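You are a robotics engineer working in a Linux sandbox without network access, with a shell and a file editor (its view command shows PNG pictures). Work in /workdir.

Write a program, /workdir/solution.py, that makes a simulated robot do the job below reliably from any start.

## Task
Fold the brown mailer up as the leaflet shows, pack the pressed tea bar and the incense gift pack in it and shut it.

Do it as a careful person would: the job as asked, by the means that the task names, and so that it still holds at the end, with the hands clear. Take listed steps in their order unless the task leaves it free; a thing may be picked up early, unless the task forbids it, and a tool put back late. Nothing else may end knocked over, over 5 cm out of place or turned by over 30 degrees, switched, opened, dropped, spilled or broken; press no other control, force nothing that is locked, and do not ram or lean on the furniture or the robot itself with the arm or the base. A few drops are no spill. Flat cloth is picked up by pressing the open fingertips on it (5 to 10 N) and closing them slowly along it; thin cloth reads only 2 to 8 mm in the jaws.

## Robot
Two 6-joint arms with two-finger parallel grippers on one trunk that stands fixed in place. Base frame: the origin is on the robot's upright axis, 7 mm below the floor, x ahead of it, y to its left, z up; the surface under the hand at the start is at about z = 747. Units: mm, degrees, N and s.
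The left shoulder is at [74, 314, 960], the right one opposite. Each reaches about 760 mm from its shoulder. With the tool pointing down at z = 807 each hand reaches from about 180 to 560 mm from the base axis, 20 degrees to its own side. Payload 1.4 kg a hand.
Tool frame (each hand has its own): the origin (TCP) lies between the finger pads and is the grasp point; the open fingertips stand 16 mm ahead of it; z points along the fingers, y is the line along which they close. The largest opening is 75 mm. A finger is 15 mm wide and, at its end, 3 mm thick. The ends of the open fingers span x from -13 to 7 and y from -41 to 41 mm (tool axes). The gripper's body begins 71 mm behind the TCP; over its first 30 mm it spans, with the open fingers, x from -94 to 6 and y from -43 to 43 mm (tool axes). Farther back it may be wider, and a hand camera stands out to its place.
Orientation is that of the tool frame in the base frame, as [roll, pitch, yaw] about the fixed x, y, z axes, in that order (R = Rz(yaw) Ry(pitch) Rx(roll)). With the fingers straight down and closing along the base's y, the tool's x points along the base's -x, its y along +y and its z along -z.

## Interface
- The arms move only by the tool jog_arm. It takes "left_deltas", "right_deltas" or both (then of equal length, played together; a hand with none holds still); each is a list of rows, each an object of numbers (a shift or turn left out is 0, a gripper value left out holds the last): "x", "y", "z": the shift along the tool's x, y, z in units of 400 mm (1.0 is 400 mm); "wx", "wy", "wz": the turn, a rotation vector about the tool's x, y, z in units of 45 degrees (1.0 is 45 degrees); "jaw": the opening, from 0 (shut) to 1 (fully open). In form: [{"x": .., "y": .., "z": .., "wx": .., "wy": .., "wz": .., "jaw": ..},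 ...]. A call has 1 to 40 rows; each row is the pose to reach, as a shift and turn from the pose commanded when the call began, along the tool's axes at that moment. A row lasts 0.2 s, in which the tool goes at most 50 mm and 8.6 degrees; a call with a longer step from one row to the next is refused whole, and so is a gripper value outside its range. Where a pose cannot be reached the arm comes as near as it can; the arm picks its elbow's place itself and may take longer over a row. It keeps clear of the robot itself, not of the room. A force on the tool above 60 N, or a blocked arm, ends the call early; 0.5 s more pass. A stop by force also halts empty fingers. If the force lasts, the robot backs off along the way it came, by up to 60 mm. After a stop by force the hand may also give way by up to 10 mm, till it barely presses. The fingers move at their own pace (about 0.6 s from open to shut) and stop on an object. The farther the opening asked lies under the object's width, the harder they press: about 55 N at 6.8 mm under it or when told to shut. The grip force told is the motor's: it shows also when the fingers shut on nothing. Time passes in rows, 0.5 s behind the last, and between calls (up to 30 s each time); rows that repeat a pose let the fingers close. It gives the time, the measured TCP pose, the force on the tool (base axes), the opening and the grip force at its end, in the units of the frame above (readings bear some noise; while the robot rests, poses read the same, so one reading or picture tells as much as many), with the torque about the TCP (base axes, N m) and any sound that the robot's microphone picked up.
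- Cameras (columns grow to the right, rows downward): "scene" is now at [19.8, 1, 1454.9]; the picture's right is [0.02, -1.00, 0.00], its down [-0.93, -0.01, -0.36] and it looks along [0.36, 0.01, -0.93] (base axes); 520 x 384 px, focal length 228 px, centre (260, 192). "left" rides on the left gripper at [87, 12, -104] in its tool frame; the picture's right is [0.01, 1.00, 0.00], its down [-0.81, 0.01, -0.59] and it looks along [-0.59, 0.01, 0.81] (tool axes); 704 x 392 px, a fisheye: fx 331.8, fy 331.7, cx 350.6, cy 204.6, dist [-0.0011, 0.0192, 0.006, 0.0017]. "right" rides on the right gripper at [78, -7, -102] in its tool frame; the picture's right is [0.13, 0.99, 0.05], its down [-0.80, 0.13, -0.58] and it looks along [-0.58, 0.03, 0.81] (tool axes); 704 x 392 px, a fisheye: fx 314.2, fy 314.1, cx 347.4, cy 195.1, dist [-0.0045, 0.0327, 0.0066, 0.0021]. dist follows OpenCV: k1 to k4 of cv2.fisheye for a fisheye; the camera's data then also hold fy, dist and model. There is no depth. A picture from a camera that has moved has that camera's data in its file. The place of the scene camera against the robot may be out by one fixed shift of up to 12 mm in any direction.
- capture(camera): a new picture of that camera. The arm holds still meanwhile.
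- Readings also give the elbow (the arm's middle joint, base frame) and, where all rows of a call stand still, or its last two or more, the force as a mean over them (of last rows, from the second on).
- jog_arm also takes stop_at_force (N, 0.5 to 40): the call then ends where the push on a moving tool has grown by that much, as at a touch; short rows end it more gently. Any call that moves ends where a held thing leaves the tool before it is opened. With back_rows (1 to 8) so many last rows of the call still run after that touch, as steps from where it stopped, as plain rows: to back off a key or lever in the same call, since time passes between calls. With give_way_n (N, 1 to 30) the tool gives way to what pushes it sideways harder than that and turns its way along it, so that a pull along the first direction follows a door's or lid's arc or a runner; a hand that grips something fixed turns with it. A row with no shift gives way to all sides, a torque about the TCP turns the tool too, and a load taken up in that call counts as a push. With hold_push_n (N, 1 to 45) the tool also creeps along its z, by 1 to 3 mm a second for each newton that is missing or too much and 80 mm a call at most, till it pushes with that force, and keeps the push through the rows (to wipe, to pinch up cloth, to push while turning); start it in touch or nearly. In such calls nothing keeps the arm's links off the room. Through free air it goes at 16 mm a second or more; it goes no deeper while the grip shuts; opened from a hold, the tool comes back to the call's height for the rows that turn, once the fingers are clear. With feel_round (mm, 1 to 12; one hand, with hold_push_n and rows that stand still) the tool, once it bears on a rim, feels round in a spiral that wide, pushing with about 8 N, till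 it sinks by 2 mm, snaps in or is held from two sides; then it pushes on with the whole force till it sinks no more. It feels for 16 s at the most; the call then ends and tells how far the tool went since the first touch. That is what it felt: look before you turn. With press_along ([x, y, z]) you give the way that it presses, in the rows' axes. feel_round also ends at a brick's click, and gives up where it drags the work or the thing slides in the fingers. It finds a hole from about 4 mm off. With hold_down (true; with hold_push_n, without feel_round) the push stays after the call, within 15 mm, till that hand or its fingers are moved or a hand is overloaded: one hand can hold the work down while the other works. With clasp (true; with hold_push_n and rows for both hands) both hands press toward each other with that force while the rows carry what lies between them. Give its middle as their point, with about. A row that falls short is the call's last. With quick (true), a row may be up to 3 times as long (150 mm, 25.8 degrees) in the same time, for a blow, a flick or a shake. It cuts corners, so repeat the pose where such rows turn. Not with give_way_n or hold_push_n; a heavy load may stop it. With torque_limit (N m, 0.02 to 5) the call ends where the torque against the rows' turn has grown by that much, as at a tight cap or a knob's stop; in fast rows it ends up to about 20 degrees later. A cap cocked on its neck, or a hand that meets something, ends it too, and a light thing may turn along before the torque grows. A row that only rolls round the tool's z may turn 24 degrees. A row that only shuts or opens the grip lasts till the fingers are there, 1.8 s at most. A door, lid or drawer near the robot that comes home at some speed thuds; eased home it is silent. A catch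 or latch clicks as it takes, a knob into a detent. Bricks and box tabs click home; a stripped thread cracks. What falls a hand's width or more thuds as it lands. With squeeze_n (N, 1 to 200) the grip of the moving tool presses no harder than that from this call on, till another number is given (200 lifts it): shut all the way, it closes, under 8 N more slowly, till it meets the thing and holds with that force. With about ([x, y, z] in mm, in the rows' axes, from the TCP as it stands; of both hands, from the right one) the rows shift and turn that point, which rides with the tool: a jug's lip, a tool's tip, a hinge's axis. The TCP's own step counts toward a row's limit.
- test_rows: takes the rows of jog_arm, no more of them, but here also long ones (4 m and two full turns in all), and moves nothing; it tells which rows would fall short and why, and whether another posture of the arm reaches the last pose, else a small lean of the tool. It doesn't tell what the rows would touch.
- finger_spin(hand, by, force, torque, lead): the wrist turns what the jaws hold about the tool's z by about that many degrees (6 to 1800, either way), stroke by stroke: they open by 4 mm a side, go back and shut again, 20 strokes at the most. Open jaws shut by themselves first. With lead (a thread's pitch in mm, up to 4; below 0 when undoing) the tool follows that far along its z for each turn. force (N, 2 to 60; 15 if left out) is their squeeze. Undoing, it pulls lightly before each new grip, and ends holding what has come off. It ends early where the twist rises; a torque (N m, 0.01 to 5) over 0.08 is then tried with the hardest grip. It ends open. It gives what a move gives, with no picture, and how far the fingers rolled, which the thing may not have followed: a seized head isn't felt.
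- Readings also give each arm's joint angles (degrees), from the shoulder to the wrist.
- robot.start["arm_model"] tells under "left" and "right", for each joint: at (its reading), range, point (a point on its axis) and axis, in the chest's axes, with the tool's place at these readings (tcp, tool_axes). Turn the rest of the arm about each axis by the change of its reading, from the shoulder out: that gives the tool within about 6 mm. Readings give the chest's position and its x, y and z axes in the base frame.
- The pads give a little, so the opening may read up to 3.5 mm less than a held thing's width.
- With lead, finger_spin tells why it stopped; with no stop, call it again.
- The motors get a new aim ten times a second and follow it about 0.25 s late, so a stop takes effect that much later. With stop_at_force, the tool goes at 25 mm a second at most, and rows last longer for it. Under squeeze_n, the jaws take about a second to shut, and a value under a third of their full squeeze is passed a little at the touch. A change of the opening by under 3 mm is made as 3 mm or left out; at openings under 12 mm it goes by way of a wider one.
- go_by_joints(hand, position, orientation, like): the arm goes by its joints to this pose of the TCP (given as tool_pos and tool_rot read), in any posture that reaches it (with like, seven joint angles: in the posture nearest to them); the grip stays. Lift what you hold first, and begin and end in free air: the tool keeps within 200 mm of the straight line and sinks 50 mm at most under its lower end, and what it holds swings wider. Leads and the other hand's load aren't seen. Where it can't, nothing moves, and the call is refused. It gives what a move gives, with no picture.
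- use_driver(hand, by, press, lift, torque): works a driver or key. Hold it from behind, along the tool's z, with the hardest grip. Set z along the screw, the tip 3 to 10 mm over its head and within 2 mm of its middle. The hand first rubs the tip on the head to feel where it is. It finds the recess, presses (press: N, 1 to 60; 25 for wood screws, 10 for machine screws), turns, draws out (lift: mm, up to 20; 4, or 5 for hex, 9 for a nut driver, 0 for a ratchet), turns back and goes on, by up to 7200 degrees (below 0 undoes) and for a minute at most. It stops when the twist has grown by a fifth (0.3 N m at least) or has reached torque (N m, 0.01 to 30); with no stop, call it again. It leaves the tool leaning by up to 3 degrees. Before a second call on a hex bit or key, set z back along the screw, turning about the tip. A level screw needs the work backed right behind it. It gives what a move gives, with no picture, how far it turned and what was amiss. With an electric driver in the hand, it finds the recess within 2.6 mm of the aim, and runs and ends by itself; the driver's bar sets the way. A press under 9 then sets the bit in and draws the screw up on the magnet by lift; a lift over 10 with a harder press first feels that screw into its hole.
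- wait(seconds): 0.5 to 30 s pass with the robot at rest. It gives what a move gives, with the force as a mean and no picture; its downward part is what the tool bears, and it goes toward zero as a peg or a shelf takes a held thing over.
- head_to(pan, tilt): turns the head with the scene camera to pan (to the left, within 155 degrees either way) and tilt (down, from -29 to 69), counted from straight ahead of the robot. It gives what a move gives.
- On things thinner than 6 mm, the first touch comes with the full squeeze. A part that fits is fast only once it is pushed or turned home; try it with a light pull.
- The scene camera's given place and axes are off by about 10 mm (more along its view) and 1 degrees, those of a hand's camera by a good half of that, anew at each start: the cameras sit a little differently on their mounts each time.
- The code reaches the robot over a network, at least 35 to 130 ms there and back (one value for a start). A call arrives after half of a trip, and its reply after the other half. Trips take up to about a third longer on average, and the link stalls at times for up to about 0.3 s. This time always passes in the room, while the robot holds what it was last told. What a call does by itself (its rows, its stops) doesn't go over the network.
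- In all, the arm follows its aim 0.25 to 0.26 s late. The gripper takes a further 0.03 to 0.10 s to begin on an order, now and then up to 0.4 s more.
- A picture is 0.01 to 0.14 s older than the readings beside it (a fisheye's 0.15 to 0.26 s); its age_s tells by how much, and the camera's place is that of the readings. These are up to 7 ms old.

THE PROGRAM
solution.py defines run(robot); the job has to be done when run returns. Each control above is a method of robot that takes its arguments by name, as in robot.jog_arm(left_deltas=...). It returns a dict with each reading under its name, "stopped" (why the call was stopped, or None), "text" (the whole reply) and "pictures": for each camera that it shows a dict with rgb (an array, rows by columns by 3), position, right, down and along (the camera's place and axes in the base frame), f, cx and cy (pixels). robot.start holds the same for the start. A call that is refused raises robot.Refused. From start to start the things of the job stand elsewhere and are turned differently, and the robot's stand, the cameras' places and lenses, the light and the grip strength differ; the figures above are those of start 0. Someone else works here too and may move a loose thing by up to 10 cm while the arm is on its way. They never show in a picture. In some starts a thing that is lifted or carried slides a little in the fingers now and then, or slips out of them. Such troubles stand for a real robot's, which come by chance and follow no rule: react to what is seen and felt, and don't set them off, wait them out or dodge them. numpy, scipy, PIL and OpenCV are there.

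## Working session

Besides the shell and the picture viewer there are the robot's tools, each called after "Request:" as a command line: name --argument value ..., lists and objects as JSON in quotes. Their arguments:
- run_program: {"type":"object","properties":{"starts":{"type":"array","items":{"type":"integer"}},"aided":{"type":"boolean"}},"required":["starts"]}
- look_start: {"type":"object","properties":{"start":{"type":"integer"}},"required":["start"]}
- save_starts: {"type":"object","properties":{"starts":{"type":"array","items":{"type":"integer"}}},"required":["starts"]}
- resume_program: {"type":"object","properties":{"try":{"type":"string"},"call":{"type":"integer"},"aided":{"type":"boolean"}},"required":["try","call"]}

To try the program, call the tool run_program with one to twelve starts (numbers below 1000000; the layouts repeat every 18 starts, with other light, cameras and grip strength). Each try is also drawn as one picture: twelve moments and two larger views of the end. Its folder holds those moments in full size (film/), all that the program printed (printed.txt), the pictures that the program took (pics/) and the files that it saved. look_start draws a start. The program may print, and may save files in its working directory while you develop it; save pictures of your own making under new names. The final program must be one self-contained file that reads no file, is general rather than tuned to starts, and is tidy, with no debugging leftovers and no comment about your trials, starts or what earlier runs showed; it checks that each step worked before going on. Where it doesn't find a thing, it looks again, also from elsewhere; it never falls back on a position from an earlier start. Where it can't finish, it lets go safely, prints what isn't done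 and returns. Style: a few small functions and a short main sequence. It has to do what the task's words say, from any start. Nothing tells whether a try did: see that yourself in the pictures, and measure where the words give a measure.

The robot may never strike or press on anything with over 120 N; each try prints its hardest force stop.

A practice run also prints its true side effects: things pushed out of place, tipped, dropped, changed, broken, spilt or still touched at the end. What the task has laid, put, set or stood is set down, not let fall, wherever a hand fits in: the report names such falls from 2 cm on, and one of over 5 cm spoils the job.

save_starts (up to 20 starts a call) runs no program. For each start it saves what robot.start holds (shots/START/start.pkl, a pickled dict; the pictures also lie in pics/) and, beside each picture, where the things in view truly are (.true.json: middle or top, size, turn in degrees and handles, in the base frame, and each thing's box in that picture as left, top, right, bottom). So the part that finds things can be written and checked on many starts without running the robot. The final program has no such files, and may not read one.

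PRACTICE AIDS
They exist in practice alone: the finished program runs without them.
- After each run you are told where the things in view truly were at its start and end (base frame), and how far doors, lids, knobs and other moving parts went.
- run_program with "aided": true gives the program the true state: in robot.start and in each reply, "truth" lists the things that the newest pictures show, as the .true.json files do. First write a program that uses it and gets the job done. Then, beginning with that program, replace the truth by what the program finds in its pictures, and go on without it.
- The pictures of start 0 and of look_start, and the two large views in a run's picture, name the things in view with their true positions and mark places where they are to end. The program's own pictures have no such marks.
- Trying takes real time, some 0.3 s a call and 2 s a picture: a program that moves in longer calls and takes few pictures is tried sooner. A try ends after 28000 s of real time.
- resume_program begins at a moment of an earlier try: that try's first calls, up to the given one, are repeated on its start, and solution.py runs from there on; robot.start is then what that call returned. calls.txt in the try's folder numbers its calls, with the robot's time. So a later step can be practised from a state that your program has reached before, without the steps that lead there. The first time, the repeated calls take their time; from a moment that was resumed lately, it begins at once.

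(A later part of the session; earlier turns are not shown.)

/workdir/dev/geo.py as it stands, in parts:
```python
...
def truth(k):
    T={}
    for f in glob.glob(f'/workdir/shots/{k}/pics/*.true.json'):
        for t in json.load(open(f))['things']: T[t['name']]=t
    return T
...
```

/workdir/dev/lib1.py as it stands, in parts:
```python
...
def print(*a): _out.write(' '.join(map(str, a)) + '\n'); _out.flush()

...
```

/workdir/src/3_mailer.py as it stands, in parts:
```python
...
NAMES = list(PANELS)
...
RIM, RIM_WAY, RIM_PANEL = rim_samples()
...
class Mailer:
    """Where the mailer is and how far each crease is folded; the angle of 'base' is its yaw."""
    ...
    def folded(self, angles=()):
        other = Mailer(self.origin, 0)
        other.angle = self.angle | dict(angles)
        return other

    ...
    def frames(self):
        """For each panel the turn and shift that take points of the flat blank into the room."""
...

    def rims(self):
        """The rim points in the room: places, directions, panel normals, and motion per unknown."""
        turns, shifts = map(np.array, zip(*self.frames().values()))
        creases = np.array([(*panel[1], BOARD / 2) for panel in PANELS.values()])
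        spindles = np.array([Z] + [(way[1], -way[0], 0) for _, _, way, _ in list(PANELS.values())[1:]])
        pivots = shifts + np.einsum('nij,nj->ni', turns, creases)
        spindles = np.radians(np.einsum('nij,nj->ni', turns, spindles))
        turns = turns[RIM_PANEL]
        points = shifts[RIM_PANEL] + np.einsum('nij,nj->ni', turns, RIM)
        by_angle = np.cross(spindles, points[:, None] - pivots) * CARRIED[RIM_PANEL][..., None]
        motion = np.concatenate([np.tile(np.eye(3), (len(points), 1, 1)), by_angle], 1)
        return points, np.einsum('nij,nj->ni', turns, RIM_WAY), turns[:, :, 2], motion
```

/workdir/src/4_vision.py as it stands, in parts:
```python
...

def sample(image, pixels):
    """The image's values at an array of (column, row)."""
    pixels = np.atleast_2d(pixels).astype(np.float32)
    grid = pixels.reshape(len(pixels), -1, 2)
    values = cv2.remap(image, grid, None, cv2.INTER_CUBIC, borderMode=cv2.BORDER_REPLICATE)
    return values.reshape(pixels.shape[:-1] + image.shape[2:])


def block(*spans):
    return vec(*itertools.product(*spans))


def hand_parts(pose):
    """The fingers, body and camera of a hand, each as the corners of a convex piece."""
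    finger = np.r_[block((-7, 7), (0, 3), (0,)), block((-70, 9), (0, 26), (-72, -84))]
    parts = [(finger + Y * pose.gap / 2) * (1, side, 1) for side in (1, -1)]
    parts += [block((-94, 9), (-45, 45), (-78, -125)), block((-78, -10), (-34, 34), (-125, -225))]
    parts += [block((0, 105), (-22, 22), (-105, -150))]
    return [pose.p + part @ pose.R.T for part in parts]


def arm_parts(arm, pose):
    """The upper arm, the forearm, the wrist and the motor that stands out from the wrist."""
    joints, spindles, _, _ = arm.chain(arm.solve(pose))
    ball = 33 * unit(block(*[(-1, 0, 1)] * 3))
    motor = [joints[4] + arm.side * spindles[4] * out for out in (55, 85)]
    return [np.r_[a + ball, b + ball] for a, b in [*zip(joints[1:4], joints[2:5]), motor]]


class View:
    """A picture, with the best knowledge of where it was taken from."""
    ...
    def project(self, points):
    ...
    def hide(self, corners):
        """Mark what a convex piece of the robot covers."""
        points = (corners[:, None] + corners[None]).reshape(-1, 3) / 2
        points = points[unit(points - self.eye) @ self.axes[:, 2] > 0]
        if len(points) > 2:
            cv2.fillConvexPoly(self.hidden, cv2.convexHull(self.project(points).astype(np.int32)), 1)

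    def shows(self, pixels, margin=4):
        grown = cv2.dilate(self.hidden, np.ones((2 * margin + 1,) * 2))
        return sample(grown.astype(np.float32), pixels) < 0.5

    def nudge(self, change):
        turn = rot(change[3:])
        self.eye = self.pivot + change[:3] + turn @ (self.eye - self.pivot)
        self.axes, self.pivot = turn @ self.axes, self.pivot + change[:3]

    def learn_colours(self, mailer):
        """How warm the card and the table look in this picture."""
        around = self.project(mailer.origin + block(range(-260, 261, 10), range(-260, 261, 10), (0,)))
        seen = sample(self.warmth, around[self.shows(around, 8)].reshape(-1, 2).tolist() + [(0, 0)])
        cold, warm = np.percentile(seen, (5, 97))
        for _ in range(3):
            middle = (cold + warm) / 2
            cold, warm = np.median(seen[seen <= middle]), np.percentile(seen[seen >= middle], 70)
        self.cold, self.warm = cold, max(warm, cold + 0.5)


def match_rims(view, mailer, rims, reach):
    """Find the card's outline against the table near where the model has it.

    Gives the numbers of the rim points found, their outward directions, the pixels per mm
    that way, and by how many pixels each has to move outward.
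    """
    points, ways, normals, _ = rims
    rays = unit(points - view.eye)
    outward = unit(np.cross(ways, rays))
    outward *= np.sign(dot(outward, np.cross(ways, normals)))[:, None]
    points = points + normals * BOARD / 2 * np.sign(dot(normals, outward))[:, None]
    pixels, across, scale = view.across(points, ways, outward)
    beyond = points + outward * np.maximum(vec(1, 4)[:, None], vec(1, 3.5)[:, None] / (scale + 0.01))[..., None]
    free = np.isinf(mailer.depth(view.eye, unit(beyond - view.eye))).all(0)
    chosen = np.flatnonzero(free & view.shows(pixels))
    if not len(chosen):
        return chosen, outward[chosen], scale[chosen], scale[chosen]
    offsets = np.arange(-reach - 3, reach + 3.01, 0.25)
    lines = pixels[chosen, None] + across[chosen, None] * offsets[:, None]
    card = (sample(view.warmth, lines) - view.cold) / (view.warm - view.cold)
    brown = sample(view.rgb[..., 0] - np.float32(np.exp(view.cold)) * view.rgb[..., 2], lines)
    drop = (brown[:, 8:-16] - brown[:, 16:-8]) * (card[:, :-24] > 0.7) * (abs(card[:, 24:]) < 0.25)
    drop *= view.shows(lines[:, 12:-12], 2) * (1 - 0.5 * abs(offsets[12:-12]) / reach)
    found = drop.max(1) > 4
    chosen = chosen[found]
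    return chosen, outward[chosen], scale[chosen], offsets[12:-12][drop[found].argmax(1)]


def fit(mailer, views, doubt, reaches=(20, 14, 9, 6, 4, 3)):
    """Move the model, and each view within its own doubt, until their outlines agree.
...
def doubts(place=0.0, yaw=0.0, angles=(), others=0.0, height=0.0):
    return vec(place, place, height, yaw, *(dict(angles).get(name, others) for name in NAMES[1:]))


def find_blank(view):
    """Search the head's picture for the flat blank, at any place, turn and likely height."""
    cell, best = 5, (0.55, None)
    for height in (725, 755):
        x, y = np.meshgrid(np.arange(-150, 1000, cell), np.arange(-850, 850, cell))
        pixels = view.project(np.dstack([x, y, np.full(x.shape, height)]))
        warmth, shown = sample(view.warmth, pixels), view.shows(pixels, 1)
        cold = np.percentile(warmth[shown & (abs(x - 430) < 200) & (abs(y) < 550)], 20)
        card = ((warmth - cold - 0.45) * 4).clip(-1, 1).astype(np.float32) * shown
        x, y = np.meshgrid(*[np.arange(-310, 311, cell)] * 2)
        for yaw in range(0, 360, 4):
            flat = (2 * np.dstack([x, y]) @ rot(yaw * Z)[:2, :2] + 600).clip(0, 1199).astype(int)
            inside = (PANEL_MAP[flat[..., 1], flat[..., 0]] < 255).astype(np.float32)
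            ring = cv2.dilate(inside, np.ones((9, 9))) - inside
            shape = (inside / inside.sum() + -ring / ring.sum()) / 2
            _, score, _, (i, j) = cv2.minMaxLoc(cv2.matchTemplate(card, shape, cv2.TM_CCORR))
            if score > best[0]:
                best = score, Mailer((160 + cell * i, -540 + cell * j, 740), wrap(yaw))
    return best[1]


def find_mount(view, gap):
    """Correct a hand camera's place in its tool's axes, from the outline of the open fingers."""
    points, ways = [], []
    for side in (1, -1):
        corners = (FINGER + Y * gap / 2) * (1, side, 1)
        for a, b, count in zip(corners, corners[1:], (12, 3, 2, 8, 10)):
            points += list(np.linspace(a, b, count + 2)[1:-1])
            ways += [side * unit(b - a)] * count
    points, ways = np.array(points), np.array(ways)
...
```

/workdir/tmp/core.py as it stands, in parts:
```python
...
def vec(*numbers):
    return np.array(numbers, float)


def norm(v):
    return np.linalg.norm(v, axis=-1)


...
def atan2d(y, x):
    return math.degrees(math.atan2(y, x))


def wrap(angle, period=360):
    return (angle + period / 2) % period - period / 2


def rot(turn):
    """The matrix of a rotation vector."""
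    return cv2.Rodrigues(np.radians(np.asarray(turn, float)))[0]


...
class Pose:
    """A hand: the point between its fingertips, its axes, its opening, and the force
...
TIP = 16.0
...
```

View /workdir/tmp/a.png

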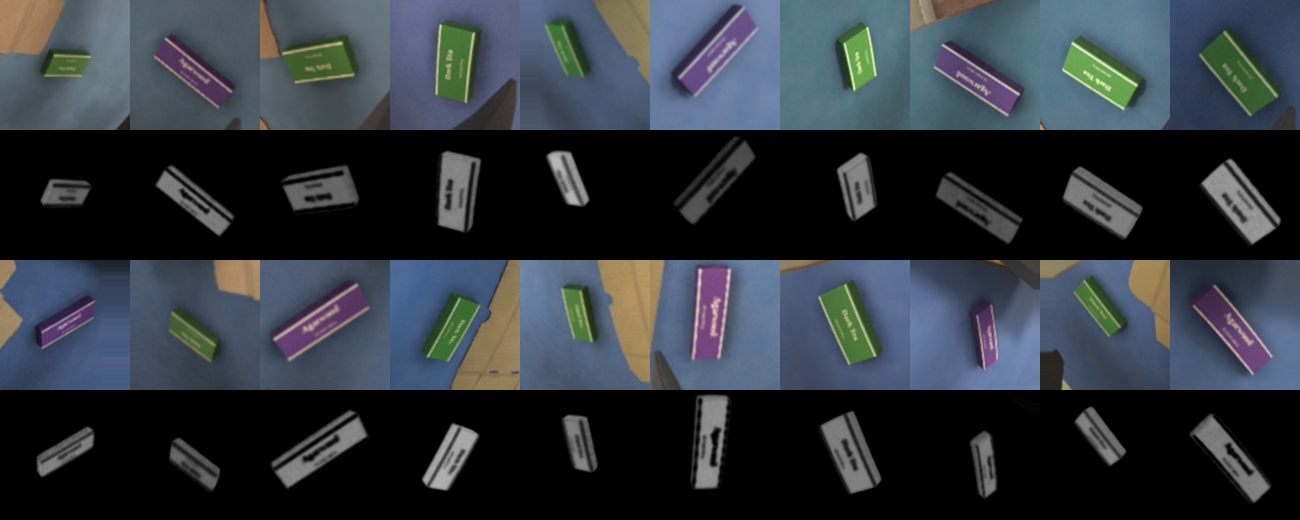

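```bash
cd /workdir && cp -r src tmp/src_ctx3 && python3 - <<'E'
s=open('src/3_mailer.py').read()
s=s.replace('''    def rims(self):
''','''    def outline(self):
        turns, shifts = (np.array(column)[RIM_PANEL] for column in zip(*self.frames().values()))
        return shifts + np.einsum('nij,nj->ni', turns, RIM)

    def rims(self):
''').replace('''        turns = turns[RIM_PANEL]
        points = shifts[RIM_PANEL] + np.einsum('nij,nj->ni', turns, RIM)
''','''        turns, points = turns[RIM_PANEL], self.outline()
''')
open('src/3_mailer.py','w').write(s)

s=open('src/4_vision.py').read()
s=s.replace('''

def sample(image''','''CELL = 4  # mm to a cell of the maps of the table
GROUND = np.dstack(np.meshgrid(np.arange(-200, 1040, CELL), np.arange(-900, 900, CELL)))


def sample(image''',1)
s=s.replace('''def hand_parts(pose):''','''def filled(shape, outline):
    """The mask that the mailer's panels cover, from the pixels of their rim points."""
    mask = np.zeros(shape, np.uint8)
    for panel in np.split(np.round(4 * outline).astype(np.int32), np.flatnonzero(np.diff(RIM_PANEL)) + 1):
        cv2.fillPoly(mask, [panel], 1, shift=2)
    return mask


def distance_to(mask):
    return CELL * cv2.distanceTransform((mask == 0).astype(np.uint8), cv2.DIST_L2, 0).clip(0, 999)


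def hand_parts(pose):''')
s=s.replace('''    def nudge(self''','''    def from_above(self, image, height, grid=GROUND):
        """The image laid out on a level plane, and which of that the view shows."""
        pixels = self.project(np.dstack([grid, np.full(grid.shape[:2], height)]))
        return sample(image, pixels), self.shows(pixels, 1)

    def shadow(self, points, height):
        """Where the rays through points meet a level plane."""
        rays = points - self.eye
        return self.eye[:2] + rays[:, :2] * (height - self.eye[2]) / rays[:, 2:]

    def nudge(self''')
s=s.replace('''        self.cold, self.warm = cold, max(warm, cold + 0.5)
''','''        self.cold, self.card = cold, ((self.warmth - cold) / max(warm - cold, 0.5)).astype(np.float32)
        self.vote = (4 * (self.card - 0.6)).clip(-1, 0.7) * (self.hidden == 0)
''').replace('''    card = (sample(view.warmth, lines) - view.cold) / (view.warm - view.cold)
''','''    card = sample(view.card, lines)
''').replace('"""How warm the card and the table look in this picture."""','"""Scale the picture\'s warmth so that the table reads 0 and the card 1."""')
a=s.index('def find_blank'); b=s.index('def find_mount')
s=s[:a]+'''def search_place(view, mailer, turns):
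    """Search the head's picture for the mailer as it is folded. Gives a score and the mailer."""
    half, height, found = 90, mailer.origin[2], []
    view.learn_colours(mailer)
    votes = np.prod(view.from_above(view.vote, height), 0, np.float32)
    places = GROUND[half:-half, half:-half]
    unlikely = np.minimum(norm(places - mailer.origin[:2]) / 400, 0.03)
    for turn in turns:
        other = mailer.folded({'base': wrap(mailer.angle['base'] + turn)})
        shadow = view.shadow(other.outline(), height) - other.origin[:2]
        inside = filled((2 * half + 1,) * 2, shadow / CELL + half).astype(np.float32)
        ring = cv2.dilate(inside, np.ones((11, 11))) - inside
        shape = (inside / inside.sum() - ring / ring.sum()) / 1.7
        scores = cv2.matchTemplate(votes, shape, cv2.TM_CCORR) - unlikely - min(abs(turn) / 400, 0.02)
        other.origin[:2] = places.reshape(-1, 2)[scores.argmax()]
        found.append((scores.max(), other))
    return max(found, key=lambda each: each[0])


def search_folds(views, mailer, expected):
    """Fold the model so that it covers the card in the views best, favouring what is expected."""
    scales = [(norm(view.eye - mailer.origin) / view.lens['f']) ** 2 for view in views]

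    def worth(other):
        outline = other.outline()
        covered = sum(scale * (view.vote * filled(view.vote.shape, view.project(outline))).sum()
                      for view, scale in zip(views, scales))
        return covered - 5 * sum(min(abs(other.angle[name] - hoped[name]), 60) for name in NAMES)
    hoped = mailer.angle | expected
    for view in views:
        view.learn_colours(mailer)
    mailer = max((mailer.folded({name: share * hoped[name] + (1 - share) * mailer.angle[name] for name in NAMES})
                  for share in np.linspace(0, 1, 7)), key=worth)
    for name in NAMES[1:] + list(expected):
        angles = [mailer.angle[name], *range(0, 141, 7)]
        mailer = max((mailer.folded({name: angle}) for angle in angles), key=worth)
    return mailer


@dataclass(frozen=True)
class Good:
    """A small carton: the middle of its underside, and the way and sizes in which it lies."""
    middle: np.ndarray
    way: np.ndarray
    length: float
    width: float


TINTS = {'pressed tea bar': lambda r, g, b: g / np.maximum(r, b),
         'incense gift pack': lambda r, g, b: np.minimum(r, b) / g}
THICK = 17.0


def find_good(view, name, table):
    """Find a carton by its colour; its footprint lies within its shadows on two planes."""
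    tint = np.log(TINTS[name](*cv2.split(view.rgb))) * (view.hidden == 0)
    coarse, shown = view.from_above(tint, table + THICK)
    coarse = cv2.GaussianBlur(coarse.clip(0) * shown, (0, 0), 1.5) * (abs(GROUND[..., 0] - 430) < 330)
    if coarse.max() < 0.14:
        return None
    grid = GROUND.reshape(-1, 2)[coarse.argmax()] + np.dstack(np.meshgrid(*[np.arange(-140, 141)] * 2))
    fine, shown = view.from_above(tint, table + THICK, grid)
    mask = cv2.morphologyEx(((fine > 0.55 * coarse.max()) & shown).astype(np.uint8), cv2.MORPH_OPEN, np.ones((2, 2)))
    labels = cv2.connectedComponents(cv2.dilate(mask, np.ones((11, 11))))[1]
    points = grid[(labels == labels[140, 140]) & (mask > 0)]
    if len(points) < 500:
        return None
    top = cv2.convexHull(points.astype(np.float32))[:, 0]
    bottom = view.shadow(np.c_[top, np.full(len(top), table + THICK)], table).astype(np.float32)
    area, footprint = cv2.intersectConvexConvex(top, bottom)
    if not 600 < area < 7500:
        return None
    middle, sizes, yaw = cv2.minAreaRect(footprint)
    return Good(vec(*middle, table), rot((yaw + 90 * (sizes[1] > sizes[0])) * Z) @ X, max(sizes), min(sizes))


def map_table(view, mailer):
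    """Maps of how far each place lies from the table's edge, and from what stands at its back."""
    view.learn_colours(mailer)
    card, shown = view.from_above(view.card, mailer.origin[2])
    bare = distance_to(distance_to(~shown | (abs(card) > 0.24)) > 6) <= 6
    _, labels, sizes, _ = cv2.connectedComponentsWithStats((bare | (footprint(mailer) < 16)).astype(np.uint8))
    top = np.zeros(bare.shape, np.uint8)
    cv2.fillConvexPoly(top, cv2.convexHull(np.argwhere(labels.T == 1 + sizes[1:, 4].argmax())), 1)
    light = view.from_above(view.rgb.min(2), mailer.origin[2])[0]
    pale = shown & ~bare & (footprint(mailer) > 12) & (light > 1.3 * np.median(light[footprint(mailer) == 0]))
    pale = cv2.morphologyEx((pale & (GROUND[..., 0] > 400)).astype(np.uint8), cv2.MORPH_CLOSE, np.ones((3, 3)))
    _, labels, sizes, _ = cv2.connectedComponentsWithStats(pale)
    return distance_to(top == 0), distance_to(pale & (sizes[labels, 4] * CELL ** 2 > 6000))


def footprint(*mailers):
    """A map of how far each place lies from the card."""
    return distance_to(sum(filled(GROUND.shape[:2], (mailer.outline()[:, :2] - GROUND[0, 0]) / CELL)
                           for mailer in mailers))


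'''+s[b:]
s=s.replace('area, footprint = cv2.inter','area, common = cv2.inter').replace('cv2.minAreaRect(footprint)','cv2.minAreaRect(common)')
open('src/4_vision.py','w').write(s)
E
./mk t15 043 tuck; cat > tmp/m3.py <<'E'
import sys,time; sys.path[:0]=['dev','tmp']
from geo import *
def start_view(s,cam='scene'):
    v=View(s['pictures'][cam])
    if cam=='scene': v.hide(block((0, 172), (-420, 420), (830, 892)))
    for a in (L,R):
        Rm=Rotation.from_euler('xyz',s[a.name+'_tool_rot'],degrees=True).as_matrix(); p=Pose(s[a.name+'_tool_pos']+TIP*Rm[:,2],Rm)
        parts=hand_parts(p)+arm_parts(a,p)
        for part in parts[:3] if cam==a.name else parts: v.hide(part)
    return v
if __name__=='__main__':
  ims=[]
  for k in range(18):
    s=pickle.load(open(f'shots/{k}/start.pkl','rb')); T=truth(k); m=T['brown mailer']; z=m['foot_top_z'][0]
    v=start_view(s); t=time.time()
    sc,b=search_place(v,Mailer((400,0,740),0),range(-180,180,4)); t1=time.time()-t
    b0=Mailer((*m['centre'][:2],z),m['yaw']); o=[f'{k} {sc:.2f} {b.origin[:2]-b0.origin[:2]} {wrap(b.angle["base"]-m["yaw"])} {t1:.1f}s']
    v.doubt=vec(10,10,14,1,1,1); fit(b0,[v],doubts(),(45,30,20,12,6,4,3))
    for cam in ('scene','left','right'):
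        w=v if cam=='scene' else start_view(s,cam)
        for n in TINTS:
            g=find_good(w,n,z); t=T[n]
            if g: o.append('%s%s %s %.0f %.0f,%.0f'%(cam[0],n[0],(g.middle[:2]-t['centre'][:2]).round().astype(int),wrap(atan2d(g.way[1],g.way[0])-t['yaw'],180),g.length-t['size'][0],g.width-t['size'][1]))
    print(' | '.join(o))
    edge,stand=map_table(v,b0)
    a=v.from_above(v.rgb,z)[0].clip(0,255).astype(np.uint8); a[(edge>0)&(edge<6)]=(255,255,0); a[(stand>0)&(stand<6)]=(255,0,0)
    ims.append(a.transpose(1,0,2)[::-1,::-1,::-1][30:250,25:425])
  ims+= [ims[0]*0]*2
  cv2.imwrite('tmp/a.png',np.vstack([np.hstack(ims[i:i+4]) for i in range(0,20,4)]))
E
python3 tmp/m3.py
```

```text
resume 043_start17 372
0 0.62 [-14.  -3.] 1.0 0.1s | sp [1 1] -1 -0,-6 | si [-18 -16] -1 -50,-10 | lp [-9 -5] -2 0,-5 | rp [-6 -1] 2 -4,-7 | ri [9 0] 1 -2,-7
1 0.56 [ -6. -10.] 2.0 0.1s | sp [3 2] -1 -2,-10 | si [8 2] 0 -6,-21 | lp [-31 -21] 5 -3,-5 | li [-16  -2] -3 -2,-8 | rp [-2  5] 0 -0,-5 | ri [15  8] 2 -57,-6
2 0.54 [16. -6.] -2.0 0.1s | sp [1 3] -0 4,-8 | si [ -2 -18] 2 -33,-23 | lp [10 -8] 3 2,-5 | rp [-13  19] 2 3,-3 | ri [15  4] 3 -2,-5
3 0.60 [  7. -17.] 2.0 0.1s | sp [-3  4] -2 1,-10 | si [3 0] -1 -2,-7 | lp [ 14 -13] 3 0,-7 | li [-6 -8] 2 -3,-8 | rp [7 8] -0 -2,-7 | ri [-6 -4] 3 -10,-8
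4 0.76 [-3. 17.] 0.0 0.1s | sp [2 1] 0 -5,-12 | si [-1  4] -1 -8,-18 | lp [-19   0] 3 -6,-10 | li [-15  -7] -1 -6,-12 | rp [ 5 -7] 4 -4,-10
5 0.54 [ 2. -2.] 0.0 0.1s | sp [-5  1] -0 -12,-8 | si [1 0] -0 -9,-10 | lp [-32  12] -2 -3,-10 | li [ 7 -1] -4 -5,-7 | rp [-2 10] -1 -1,-7 | ri [10 41] -0 6,-4
6 0.67 [18. -2.] -1.0 0.1s | sp [2 1] 0 -2,-15 | si [1 2] -0 -9,-11 | li [-29   0] -0 -17,-9 | rp [-18  10] -4 -2,-5 | ri [15  9] -4 -11,-11
7 0.74 [ 14. -26.] 1.0 0.1s | sp [ 1 16] -2 -1,-29 | si [5 5] -0 -14,-13 | lp [-2  3] 4 -3,-10 | rp [21 27] 1 -1,-7 | ri [16 30] 0 6,-22
8 0.44 [-18. -16.] 0.0 0.1s | sp [1 0] 2 1,-13 | si [4 1] 1 -8,-17 | lp [-12  27] 3 -11,-3 | li [-6 20] -1 5,-4 | rp [-5 -1] -1 -0,-4 | ri [ 41 -10] -1 -74,-9
9 0.80 [13. 16.] 2.0 0.1s | sp [0 0] 0 -4,-10 | si [ 5 -2] -0 -10,-7 | lp [-9 16] 0 -10,-6 | rp [ 10 -25] 1 -15,-14 | ri [  7 -15] -0 -3,-8
10 0.32 [ -21. -162.] 77.0 0.1s | sp [3 4] -1 -3,-9 | lp [32 48] -5 10,-0 | li [-46  54] 1 -20,-14 | ri [  0 -10] -4 -3,-7
11 0.64 [ 10. -19.] 0.0 0.1s | sp [-3  0] 0 -1,-7 | si [5 6] -0 -4,-21 | lp [  9 -49] 3 5,-8 | li [-33  -2] 1 -57,-5 | rp [ -7 -45] -1 -2,-8 | ri [ 24 -99] -4 -15,-21
12 0.76 [ 9. -3.] 1.0 0.1s | sp [2 1] 1 -3,-9 | si [-4  0] 1 -7,-15 | li [14 11] -4 -5,-7 | rp [-6 11] 2 -3,-6 | ri [-15  22] -1 -6,-12
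13 0.45 [ 1. -5.] 0.0 0.1s | sp [-2 11] -4 -2,-29 | si [3 1] 0 -8,-9 | lp [-9 -5] 1 -7,-9 | li [20  1] 2 -8,-8 | rp [-31   2] 4 -4,-11 | ri [16  6] 3 -4,-6
14 0.58 [ 10. -15.] 2.0 0.1s | sp [-12  23] -2 -45,-5 | si [-19  24] -0 -69,-14 | lp [ -4 -52] -89 -51,-15 | li [ 11 -55] 0 9,-4 | rp [-11  17] -5 6,-9 | ri [-34  13] -3 -24,-8
15 0.78 [  9. -21.] 0.0 0.1s | sp [18 -1] 2 -27,-9 | si [1 1] -0 -9,-12 | li [ 36 -25] 1 -27,-6
16 0.65 [ 7. 12.] 0.0 0.1s | sp [5 0] -1 3,2 | lp [-42   0] -3 -6,-10 | li [-14   8] -5 -71,-9 | rp [-24  -9] 6 -3,-7 | ri [ -65 -102] 5 -59,-22
17 0.75 [-7.  3.] 0.0 0.1s | sp [1 7] -9 -19,-17 | si [2 1] 0 -7,-11 | lp [  3 -11] -2 -2,-6 | li [-21 -41] -5 5,-7 | rp [10 45] -1 -10,-4 | ri [ 4 21] 0 -8,-6
```

View /workdir/tmp/a.png

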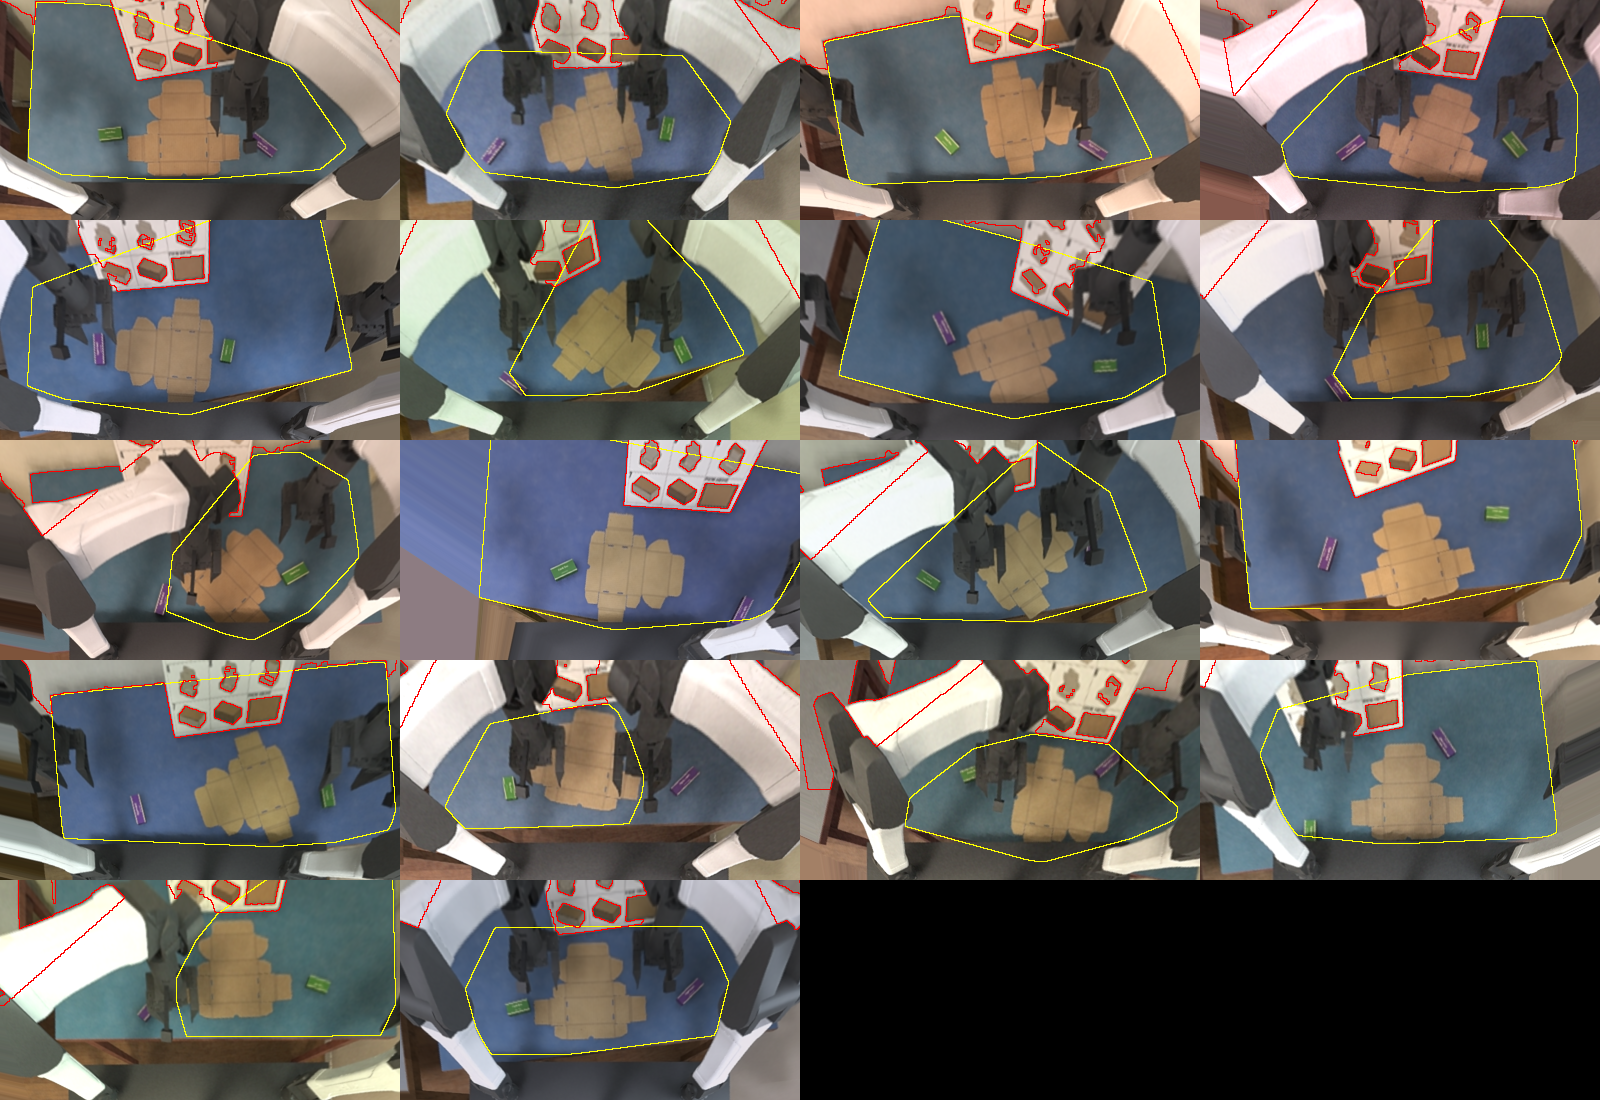

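```bash
cd /workdir && python3 - <<'E'
import sys; sys.path[:0]=['dev','tmp']
from geo import *
print(truth(6)['leaflet'])
import pickle
ims=[]
for k in (6,0,11,9):
    s=pickle.load(open(f'shots/{k}/start.pkl','rb'))
    ims.append(np.hstack([s['pictures'][c]['rgb'][:,:,::-1] for c in ('left','right')]))
cv2.imwrite('tmp/a.png',cv2.resize(np.vstack(ims),None,fx=.7,fy=.7,interpolation=cv2.INTER_AREA))
E
```

```text
{'name': 'leaflet', 'centre': [637.0, -280.0, 875.0], 'size': [420.0, 193.0, 265.0], 'yaw': -114.0, 'tilt': 0, 'foot_top_z': [742.0, 1008.0], 'box': [-15, 169, 184, 375]}
```

View /workdir/tmp/a.png

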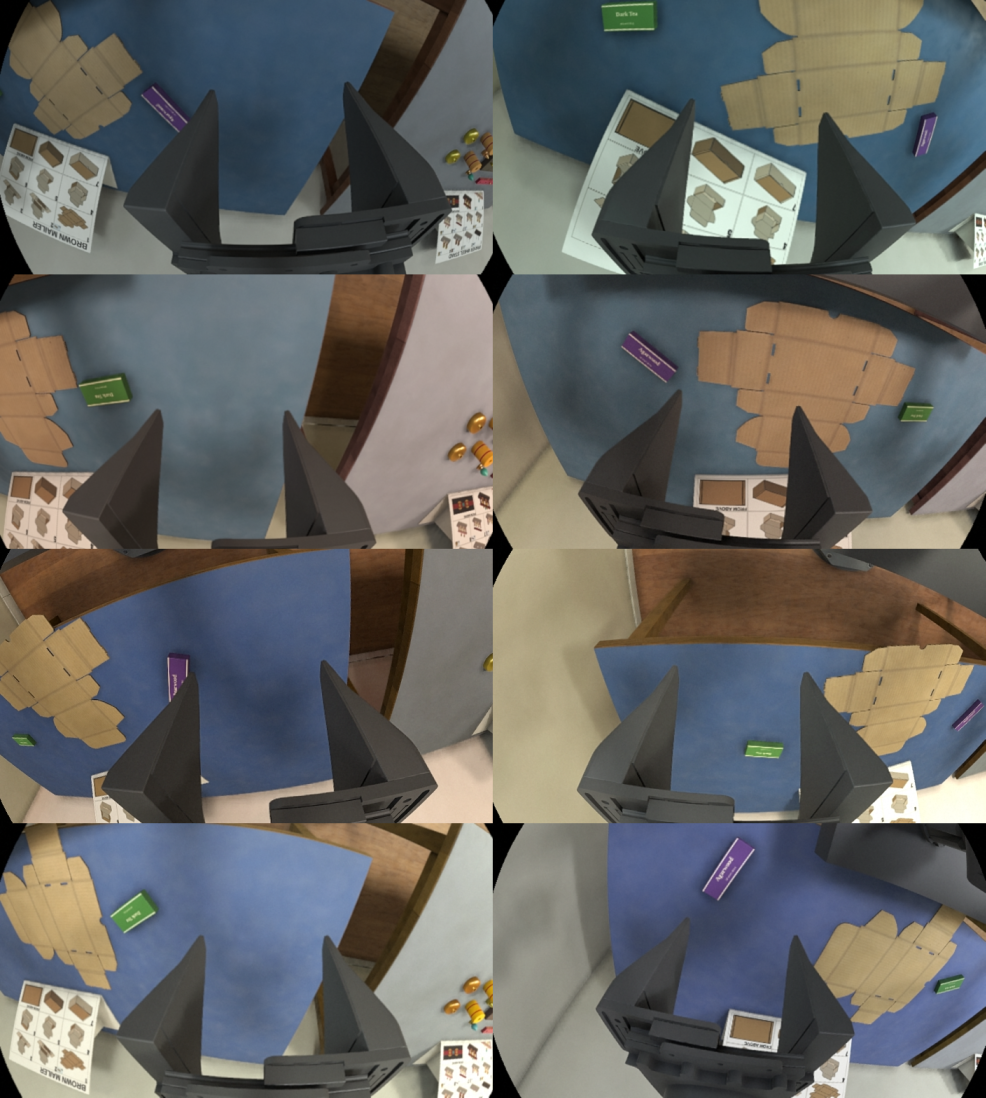

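```bash
cd /workdir && grep -h "MARK\|^END" runs/02[7-9]*/out.txt runs/03*/out.txt runs/04[0-3]*/out.txt | cut -c1-190; cat dev/t1.py dev/t5.py; grep -h "^  fit" runs/0[234]*/out.txt | cut -c1-120 | tail -20
```

```text
MARK side 91 t 221.6 | true F=67
MARK back 130 t 321.6 | true F=64 B=59 Lid=19 Tk=30
END 130 | true F=64 B=59 Lid=19 Tk=30
MARK back 146 t 354.9 | true F=82 B=64 Tk=10
MARK away 167 t 406.3 | true F=82 B=61 Tk=10
END 167 | true F=82 B=61 Tk=10
MARK ears1 201 t 502.2 | true F=71 B=52 Tk=10 Rfe=83 Rbe=79 Ri=12
MARK side1 226 t 541.8 | true F=71 B=56 Tk=10 Rfe=83 Rbe=79 Ro=52 Rt=15 Ri=63
END 226 | true F=71 B=56 Tk=10 Rfe=83 Rbe=79 Ro=52 Rt=15 Ri=63
MARK back 123 t 308.9 | true F=67 B=42 Tk=14
MARK away 162 t 400.9 | true F=67 B=39 Tk=14
END 162 | true F=67 B=39 Tk=14
MARK half 123 t 329.0 | true F=82 B=60 Tk=13
MARK back 138 t 362.6 | true F=86 B=79 Tk=13 Rfe=-7 Lfe=-7
MARK away 159 t 413.6 | true F=86 B=74 Tk=13 Rfe=-7 Lfe=-7
MARK ears1 191 t 509.4 | true F=81 B=69 Tk=13 Rfe=88 Rbe=84 Ri=12 Lfe=-7
END 207 | true F=81 B=70 Tk=13 Rfe=89 Rbe=89 Ro=89 Rt=35 Ri=110 Lfe=-7
MARK ears 224 t 598.1 | true F=82 B=70 Tk=13 Rfe=88 Rbe=84 Ri=12 Lfe=90 Lbe=87
MARK side1 258 t 649.4 | true F=87 B=78 Tk=12 Rfe=88 Rbe=84 Ro=52 Rt=31 Ri=71 Lfe=90 Lbe=86
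END 258 | true F=87 B=78 Tk=12 Rfe=88 Rbe=84 Ro=52 Rt=31 Ri=71 Lfe=90 Lbe=86
MARK side1 266 t 662.4 | true F=87 B=85 Tk=13 Rfe=88 Rbe=84 Ro=51 Rt=50 Ri=43 Lfe=90 Lbe=87
END 266 | true F=87 B=85 Tk=13 Rfe=88 Rbe=84 Ro=51 Rt=50 Ri=43 Lfe=90 Lbe=87
END 249 | true F=88 B=84 Tk=13 Rfe=90 Rbe=89 Ro=90 Rt=72 Ri=101 Lfe=90 Lbe=87
MARK side1 269 t 670.3 | true F=91 B=85 Tk=12 Rfe=90 Rbe=90 Ro=90 Rt=69 Ri=109 Lfe=90 Lbe=86
END 269 | true F=91 B=85 Tk=12 Rfe=90 Rbe=90 Ro=90 Rt=69 Ri=109 Lfe=90 Lbe=86
END 281 | true F=87 B=82 Tk=12 Rfe=90 Rbe=90 Ro=90 Rt=70 Ri=108 Lfe=90 Lbe=86
END 287 | true F=86 B=80 Tk=12 Rfe=88 Rbe=84 Ro=52 Rt=50 Ri=64 Lfe=90 Lbe=86
MARK side1 265 t 666.2 | true F=87 B=84 Tk=12 Rfe=90 Rbe=89 Ro=90 Rt=77 Ri=102 Lfe=90 Lbe=87
END 265 | true F=87 B=84 Tk=12 Rfe=90 Rbe=89 Ro=90 Rt=77 Ri=102 Lfe=90 Lbe=87
END 289 | true F=90 B=89 Tk=12 Rfe=90 Rbe=90 Ro=90 Rt=92 Ri=88 Lfe=90 Lbe=87
MARK right 284 t 706.7 | true F=90 B=91 Tk=12 Rfe=90 Rbe=90 Ro=90 Rt=91 Ri=89 Lfe=90 Lbe=87
END 312 | true F=89 B=91 Tk=12 Rfe=90 Rbe=90 Ro=90 Rt=94 Ri=86 Lfe=90 Lbe=90 Lo=90 Lt=78 Li=102
MARK tray 320 t 786.1 | true F=90 B=91 Tk=12 Rfe=90 Rbe=90 Ro=90 Rt=91 Ri=88 Lfe=90 Lbe=90 Lo=90 Lt=90 Li=90
MARK wings 359 t 886.9 | true F=90 B=91 Lid=12 Tk=12 Rfe=90 Rbe=90 Ro=90 Rt=91 Ri=88 Lfe=90 Lbe=90 Lo=90 Lt=90 Li=89
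MARK last 409 t 1009.4 | true F=90 B=90 Lid=16 Tk=-24 Rfe=90 Rbe=90 Ro=90 Rt=92 Ri=87 Rw=-5 Lfe=90 Lbe=90 Lo=90 Lt=93 Li=86 Lw=-6
MARK tuck 422 t 1053.2 | true F=90 B=90 Lid=14 Tk=45 Rfe=90 Rbe=90 Ro=90 Rt=92 Ri=87 Rw=-5 Lfe=90 Lbe=90 Lo=90 Lt=93 Li=86 Lw=-6
END 444 | true F=91 B=91 Lid=53 Tk=42 Rfe=90 Rbe=90 Ro=90 Rt=92 Ri=87 Rw=-13 Lfe=90 Lbe=90 Lo=90 Lt=93 Li=86 Lw=-12
MARK wings 358 t 882.2 | true F=90 B=90 Tk=12 Rfe=90 Rbe=90 Ro=90 Rt=91 Ri=88 Rw=86 Lfe=90 Lbe=90 Lo=90 Lt=90 Li=89 Lw=85
MARK tuck 372 t 924.4 | true F=90 B=89 Tk=54 Rfe=90 Rbe=90 Ro=90 Rt=91 Ri=88 Rw=86 Lfe=90 Lbe=90 Lo=90 Lt=95 Li=85 Lw=85
END 395 | true F=90 B=91 Lid=19 Tk=50 Rfe=90 Rbe=90 Ro=90 Rt=91 Ri=88 Rw=86 Lfe=90 Lbe=90 Lo=90 Lt=95 Li=84 Lw=85
def pinch_up(c, arm, crease, way, length, camera, moment, top=35, N=20, sq=12):
    box = c.box; spindle = np.cross(way, Z); crease = crease + Z * 1.5
    def pose(a, gap, N=0, f=0, up=0, share=0):
        turn = rot(a * spindle); tool = turn @ rot(-3.5 * spindle) @ axes(-Z, camera)
        p = box.hand(crease - 6 * way + Z * (1.5 + up), tool, gap, -N * (1 - share) * Z, finger=-way)
        return p.pushing(box.axes @ (f * turn @ Z - N * share * Z), box.at(*(crease + length * turn @ way)))
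    g = min(length + 13, 75)
    c.swing({arm: pose(0, g, up=60)})
    c.move({arm: [pose(0, g, up=15), pose(0, g, up=-2)]}, speed=10)
    c.move({arm: pose(0, g, N, share=.4)}); snap(c, arm.name[0])
    c.play({arm: [(arm.links(arm.aim), arm.aim.but(gap=0))]}, rest=4, squeeze_n=sq); snap(c, arm.name[0])
    g = arm.read.gap
    for a in (0, 10, 20, top):
        c.move({arm: pose(a, g, N, moment / length * min(a / 15, 1)).but(gap=0)}, turn=4)
    snap(c, arm.name[0])
    c.move({arm: pose(top / 2, g, N).but(gap=0)})
    c.play({arm: [(arm.links(arm.aim), arm.aim.but(gap=75))]}, rest=2, squeeze_n=200)
    c.move({arm: [pose(top / 2, 75), pose(top / 2, 75, up=60)]})
def trial(c):
    c.park(); c.find_blank()
    t=time.time(); c.survey(FIRST_LOOKS+MORE_LOOKS); say(time.time()-t)
    say(c.box.origin, c.box.angle['base'], SPY.T['brown mailer']['centre'], [f['result'][0] for f in FITS])
    for a in c.arms: say(a.errors, a.mount[0])
    say(np.sqrt((c.misses[22:].reshape(-1,6)**2).mean(0)))
    mark(c,'cal'); SPY.verbose=1
    pinch_up(c, c.right, vec(30,-54,0), -Y, 59, X, 220); snap(c,'r')
def raise_back(c):
    box=c.box; lid=c.left if box.axes[1,1]>0 else c.right; front=c.right if lid is c.left else c.left
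    pry(c,lid,Hinge(box,'tuck'),40)
    hold(c,front,vec(0,-8,3),-Y,32)
    h=Hinge(box,'back')
    c.swing({lid:h.behind(12,245,58)})
    c.move({lid:[h.behind(1.6,232,58),h.behind(1.6,204,58)]},speed=8); snap(c,lid.name[0])
    for a,r in ((15,202),(30,198),(45,192),(52,150),(62,130),(75,52),(90,48),(105,48),(118,48)):
        c.move({lid:h.behind(a,r,58)},speed=12)
    snap(c,'s'); c.wait(10)
    c.move({lid:[h.behind(90,48,58),h.behind(60,52,58),h.behind(25,130,58)]},speed=12)
    let_go(c,front)
    return lid,front
def trial(c):
    SPY.verbose=1
    raise_front(c); assert SPY.A['front']>45
    look(c,{'front':68},{'front':15})
    carry(c,vec(385,0),0)
    mark(c,'side')
    raise_back(c)
    look(c,{'back':68,'tuck':15},{'back':15,'lid':10,'tuck':10})
    mark(c,'back')
  fit 511 origin [388.1 -41.2 730.7] err [-6.9 -1.2] 0.7 | F=86 B=79 Tk=15 Rfe=3 Lfe=-3 Lw=4 | true F=86 B=79 Tk=13 Rfe=
  fit 906 origin [398.7  -9.5 730.7] err [-7.3 -0.5] 0.2 | yaw=-75 F=86 B=75 Tk=13 Rfe=-7 Rbe=-2 Lfe=-6 | true F=86 B=74
  fit 823 origin [400.9   1.5 730.7] err [-8.1 -1.5] 0.2 | yaw=-90 F=87 B=74 Tk=13 Rfe=-7 Lfe=-6 Lbe=-2 | true F=86 B=74
  fit 766 origin [409.4   0.7 730.7] err [-8.6 -3.3] 0.1 | yaw=-91 F=86 B=78 Lid=2 Tk=13 Rfe=88 Rbe=88 Ro=56 Rt=88 Ri=88
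  fit 722 origin [401.3   4.8 730.7] err [-7.7 -1.2] -0.0 | yaw=-90 F=82 B=70 Tk=13 Rfe=87 Rbe=86 Ri=11 Lfe=91 Lbe=86 | 
  fit 793 origin [405.    4.5 730.7] err [-8.  -2.5] 0.3 | yaw=-88 F=87 B=77 Lid=3 Tk=13 Rfe=88 Rbe=88 Ro=57 Rt=88 Ri=88
  fit 720 origin [401.3   4.8 730.7] err [-7.7 -1.2] -0.1 | yaw=-90 F=82 B=70 Tk=13 Rfe=87 Rbe=86 Ri=11 Lfe=90 Lbe=87 | 
  fit 725 origin [401.3   4.8 730.7] err [-7.7 -1.2] -0.0 | yaw=-90 F=82 B=70 Tk=13 Rfe=87 Rbe=86 Ri=11 Lfe=90 Lbe=86 | 
  fit 864 origin [400.8   5.3 730.7] err [-8.2 -1.7] -0.2 | yaw=-90 F=88 B=81 Lid=2 Tk=13 Rfe=86 Rbe=87 Ro=90 Rt=88 Ri=8
  fit 728 origin [401.2   4.6 730.7] err [-7.8 -1.4] -0.0 | yaw=-90 F=82 B=70 Tk=13 Rfe=87 Rbe=86 Ri=11 Lfe=90 Lbe=86 | 
  fit 864 origin [402.7   5.2 730.7] err [-8.3 -0.8] 0.1 | yaw=-90 F=86 B=82 Lid=2 Tk=13 Rfe=88 Rbe=87 Ro=89 Rt=88 Ri=88
  fit 784 origin [407.3   5.9 730.7] err [-7.7 -1.1] -0.1 | yaw=-91 F=89 B=92 Tk=12 Rfe=90 Rbe=90 Ro=90 Rt=91 Ri=89 Lfe=
  fit 758 origin [408.8  -2.5 730.7] err [-7.2 -1.5] 0.5 | yaw=-91 F=90 B=91 Tk=12 Rfe=90 Rbe=90 Ro=90 Rt=91 Ri=89 Lfe=8
  fit 669 origin [408.9  -2.3 730.7] err [-8.1 -1.3] 0.5 | yaw=-92 F=90 B=95 Lid=5 Tk=16 Rfe=90 Rbe=90 Ro=89 Rt=91 Ri=88
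  fit 41 origin [ 351.9 -101.6  730.7] err [44.9  3.4] 24.6 | yaw=-25 F=90 B=93 Lid=8 Tk=12 Rfe=90 Rbe=90 Ro=92 Rt=91 Ri
  fit 216 origin [358.1 -95.8 730.7] err [ 38.1 -50.8] 1.6 | yaw=-46 F=89 B=79 Lid=32 Tk=-28 Rfe=90 Rbe=90 Ro=89 Rt=92 R
  fit 439 origin [375.9 -86.2 730.7] err [40.9 -1.2] -1.2 | F=89 B=89 Lid=15 Tk=-24 Rfe=90 Rbe=90 Ro=90 Rt=92 Ri=87 Lfe=
  fit 673 origin [353.1 -85.4 730.7] err [-5.9 -1.4] -0.1 | F=89 B=88 Lid=18 Tk=-25 Rfe=90 Rbe=90 Ro=90 Rt=92 Ri=87 Rw=-
  fit 708 origin [394.7 -85.5 730.7] err [-8.3 -0.5] -0.1 | F=89 B=88 Lid=18 Tk=-25 Rfe=90 Rbe=90 Ro=88 Rt=92 Ri=87 Rw=-
  fit 730 origin [409.3  -1.  730.7] err [-7.7 -1. ] 0.1 | yaw=-91 F=90 B=91 Tk=11 Rfe=90 Rbe=90 Ro=89 Rt=91 Ri=88 Rw=85
```

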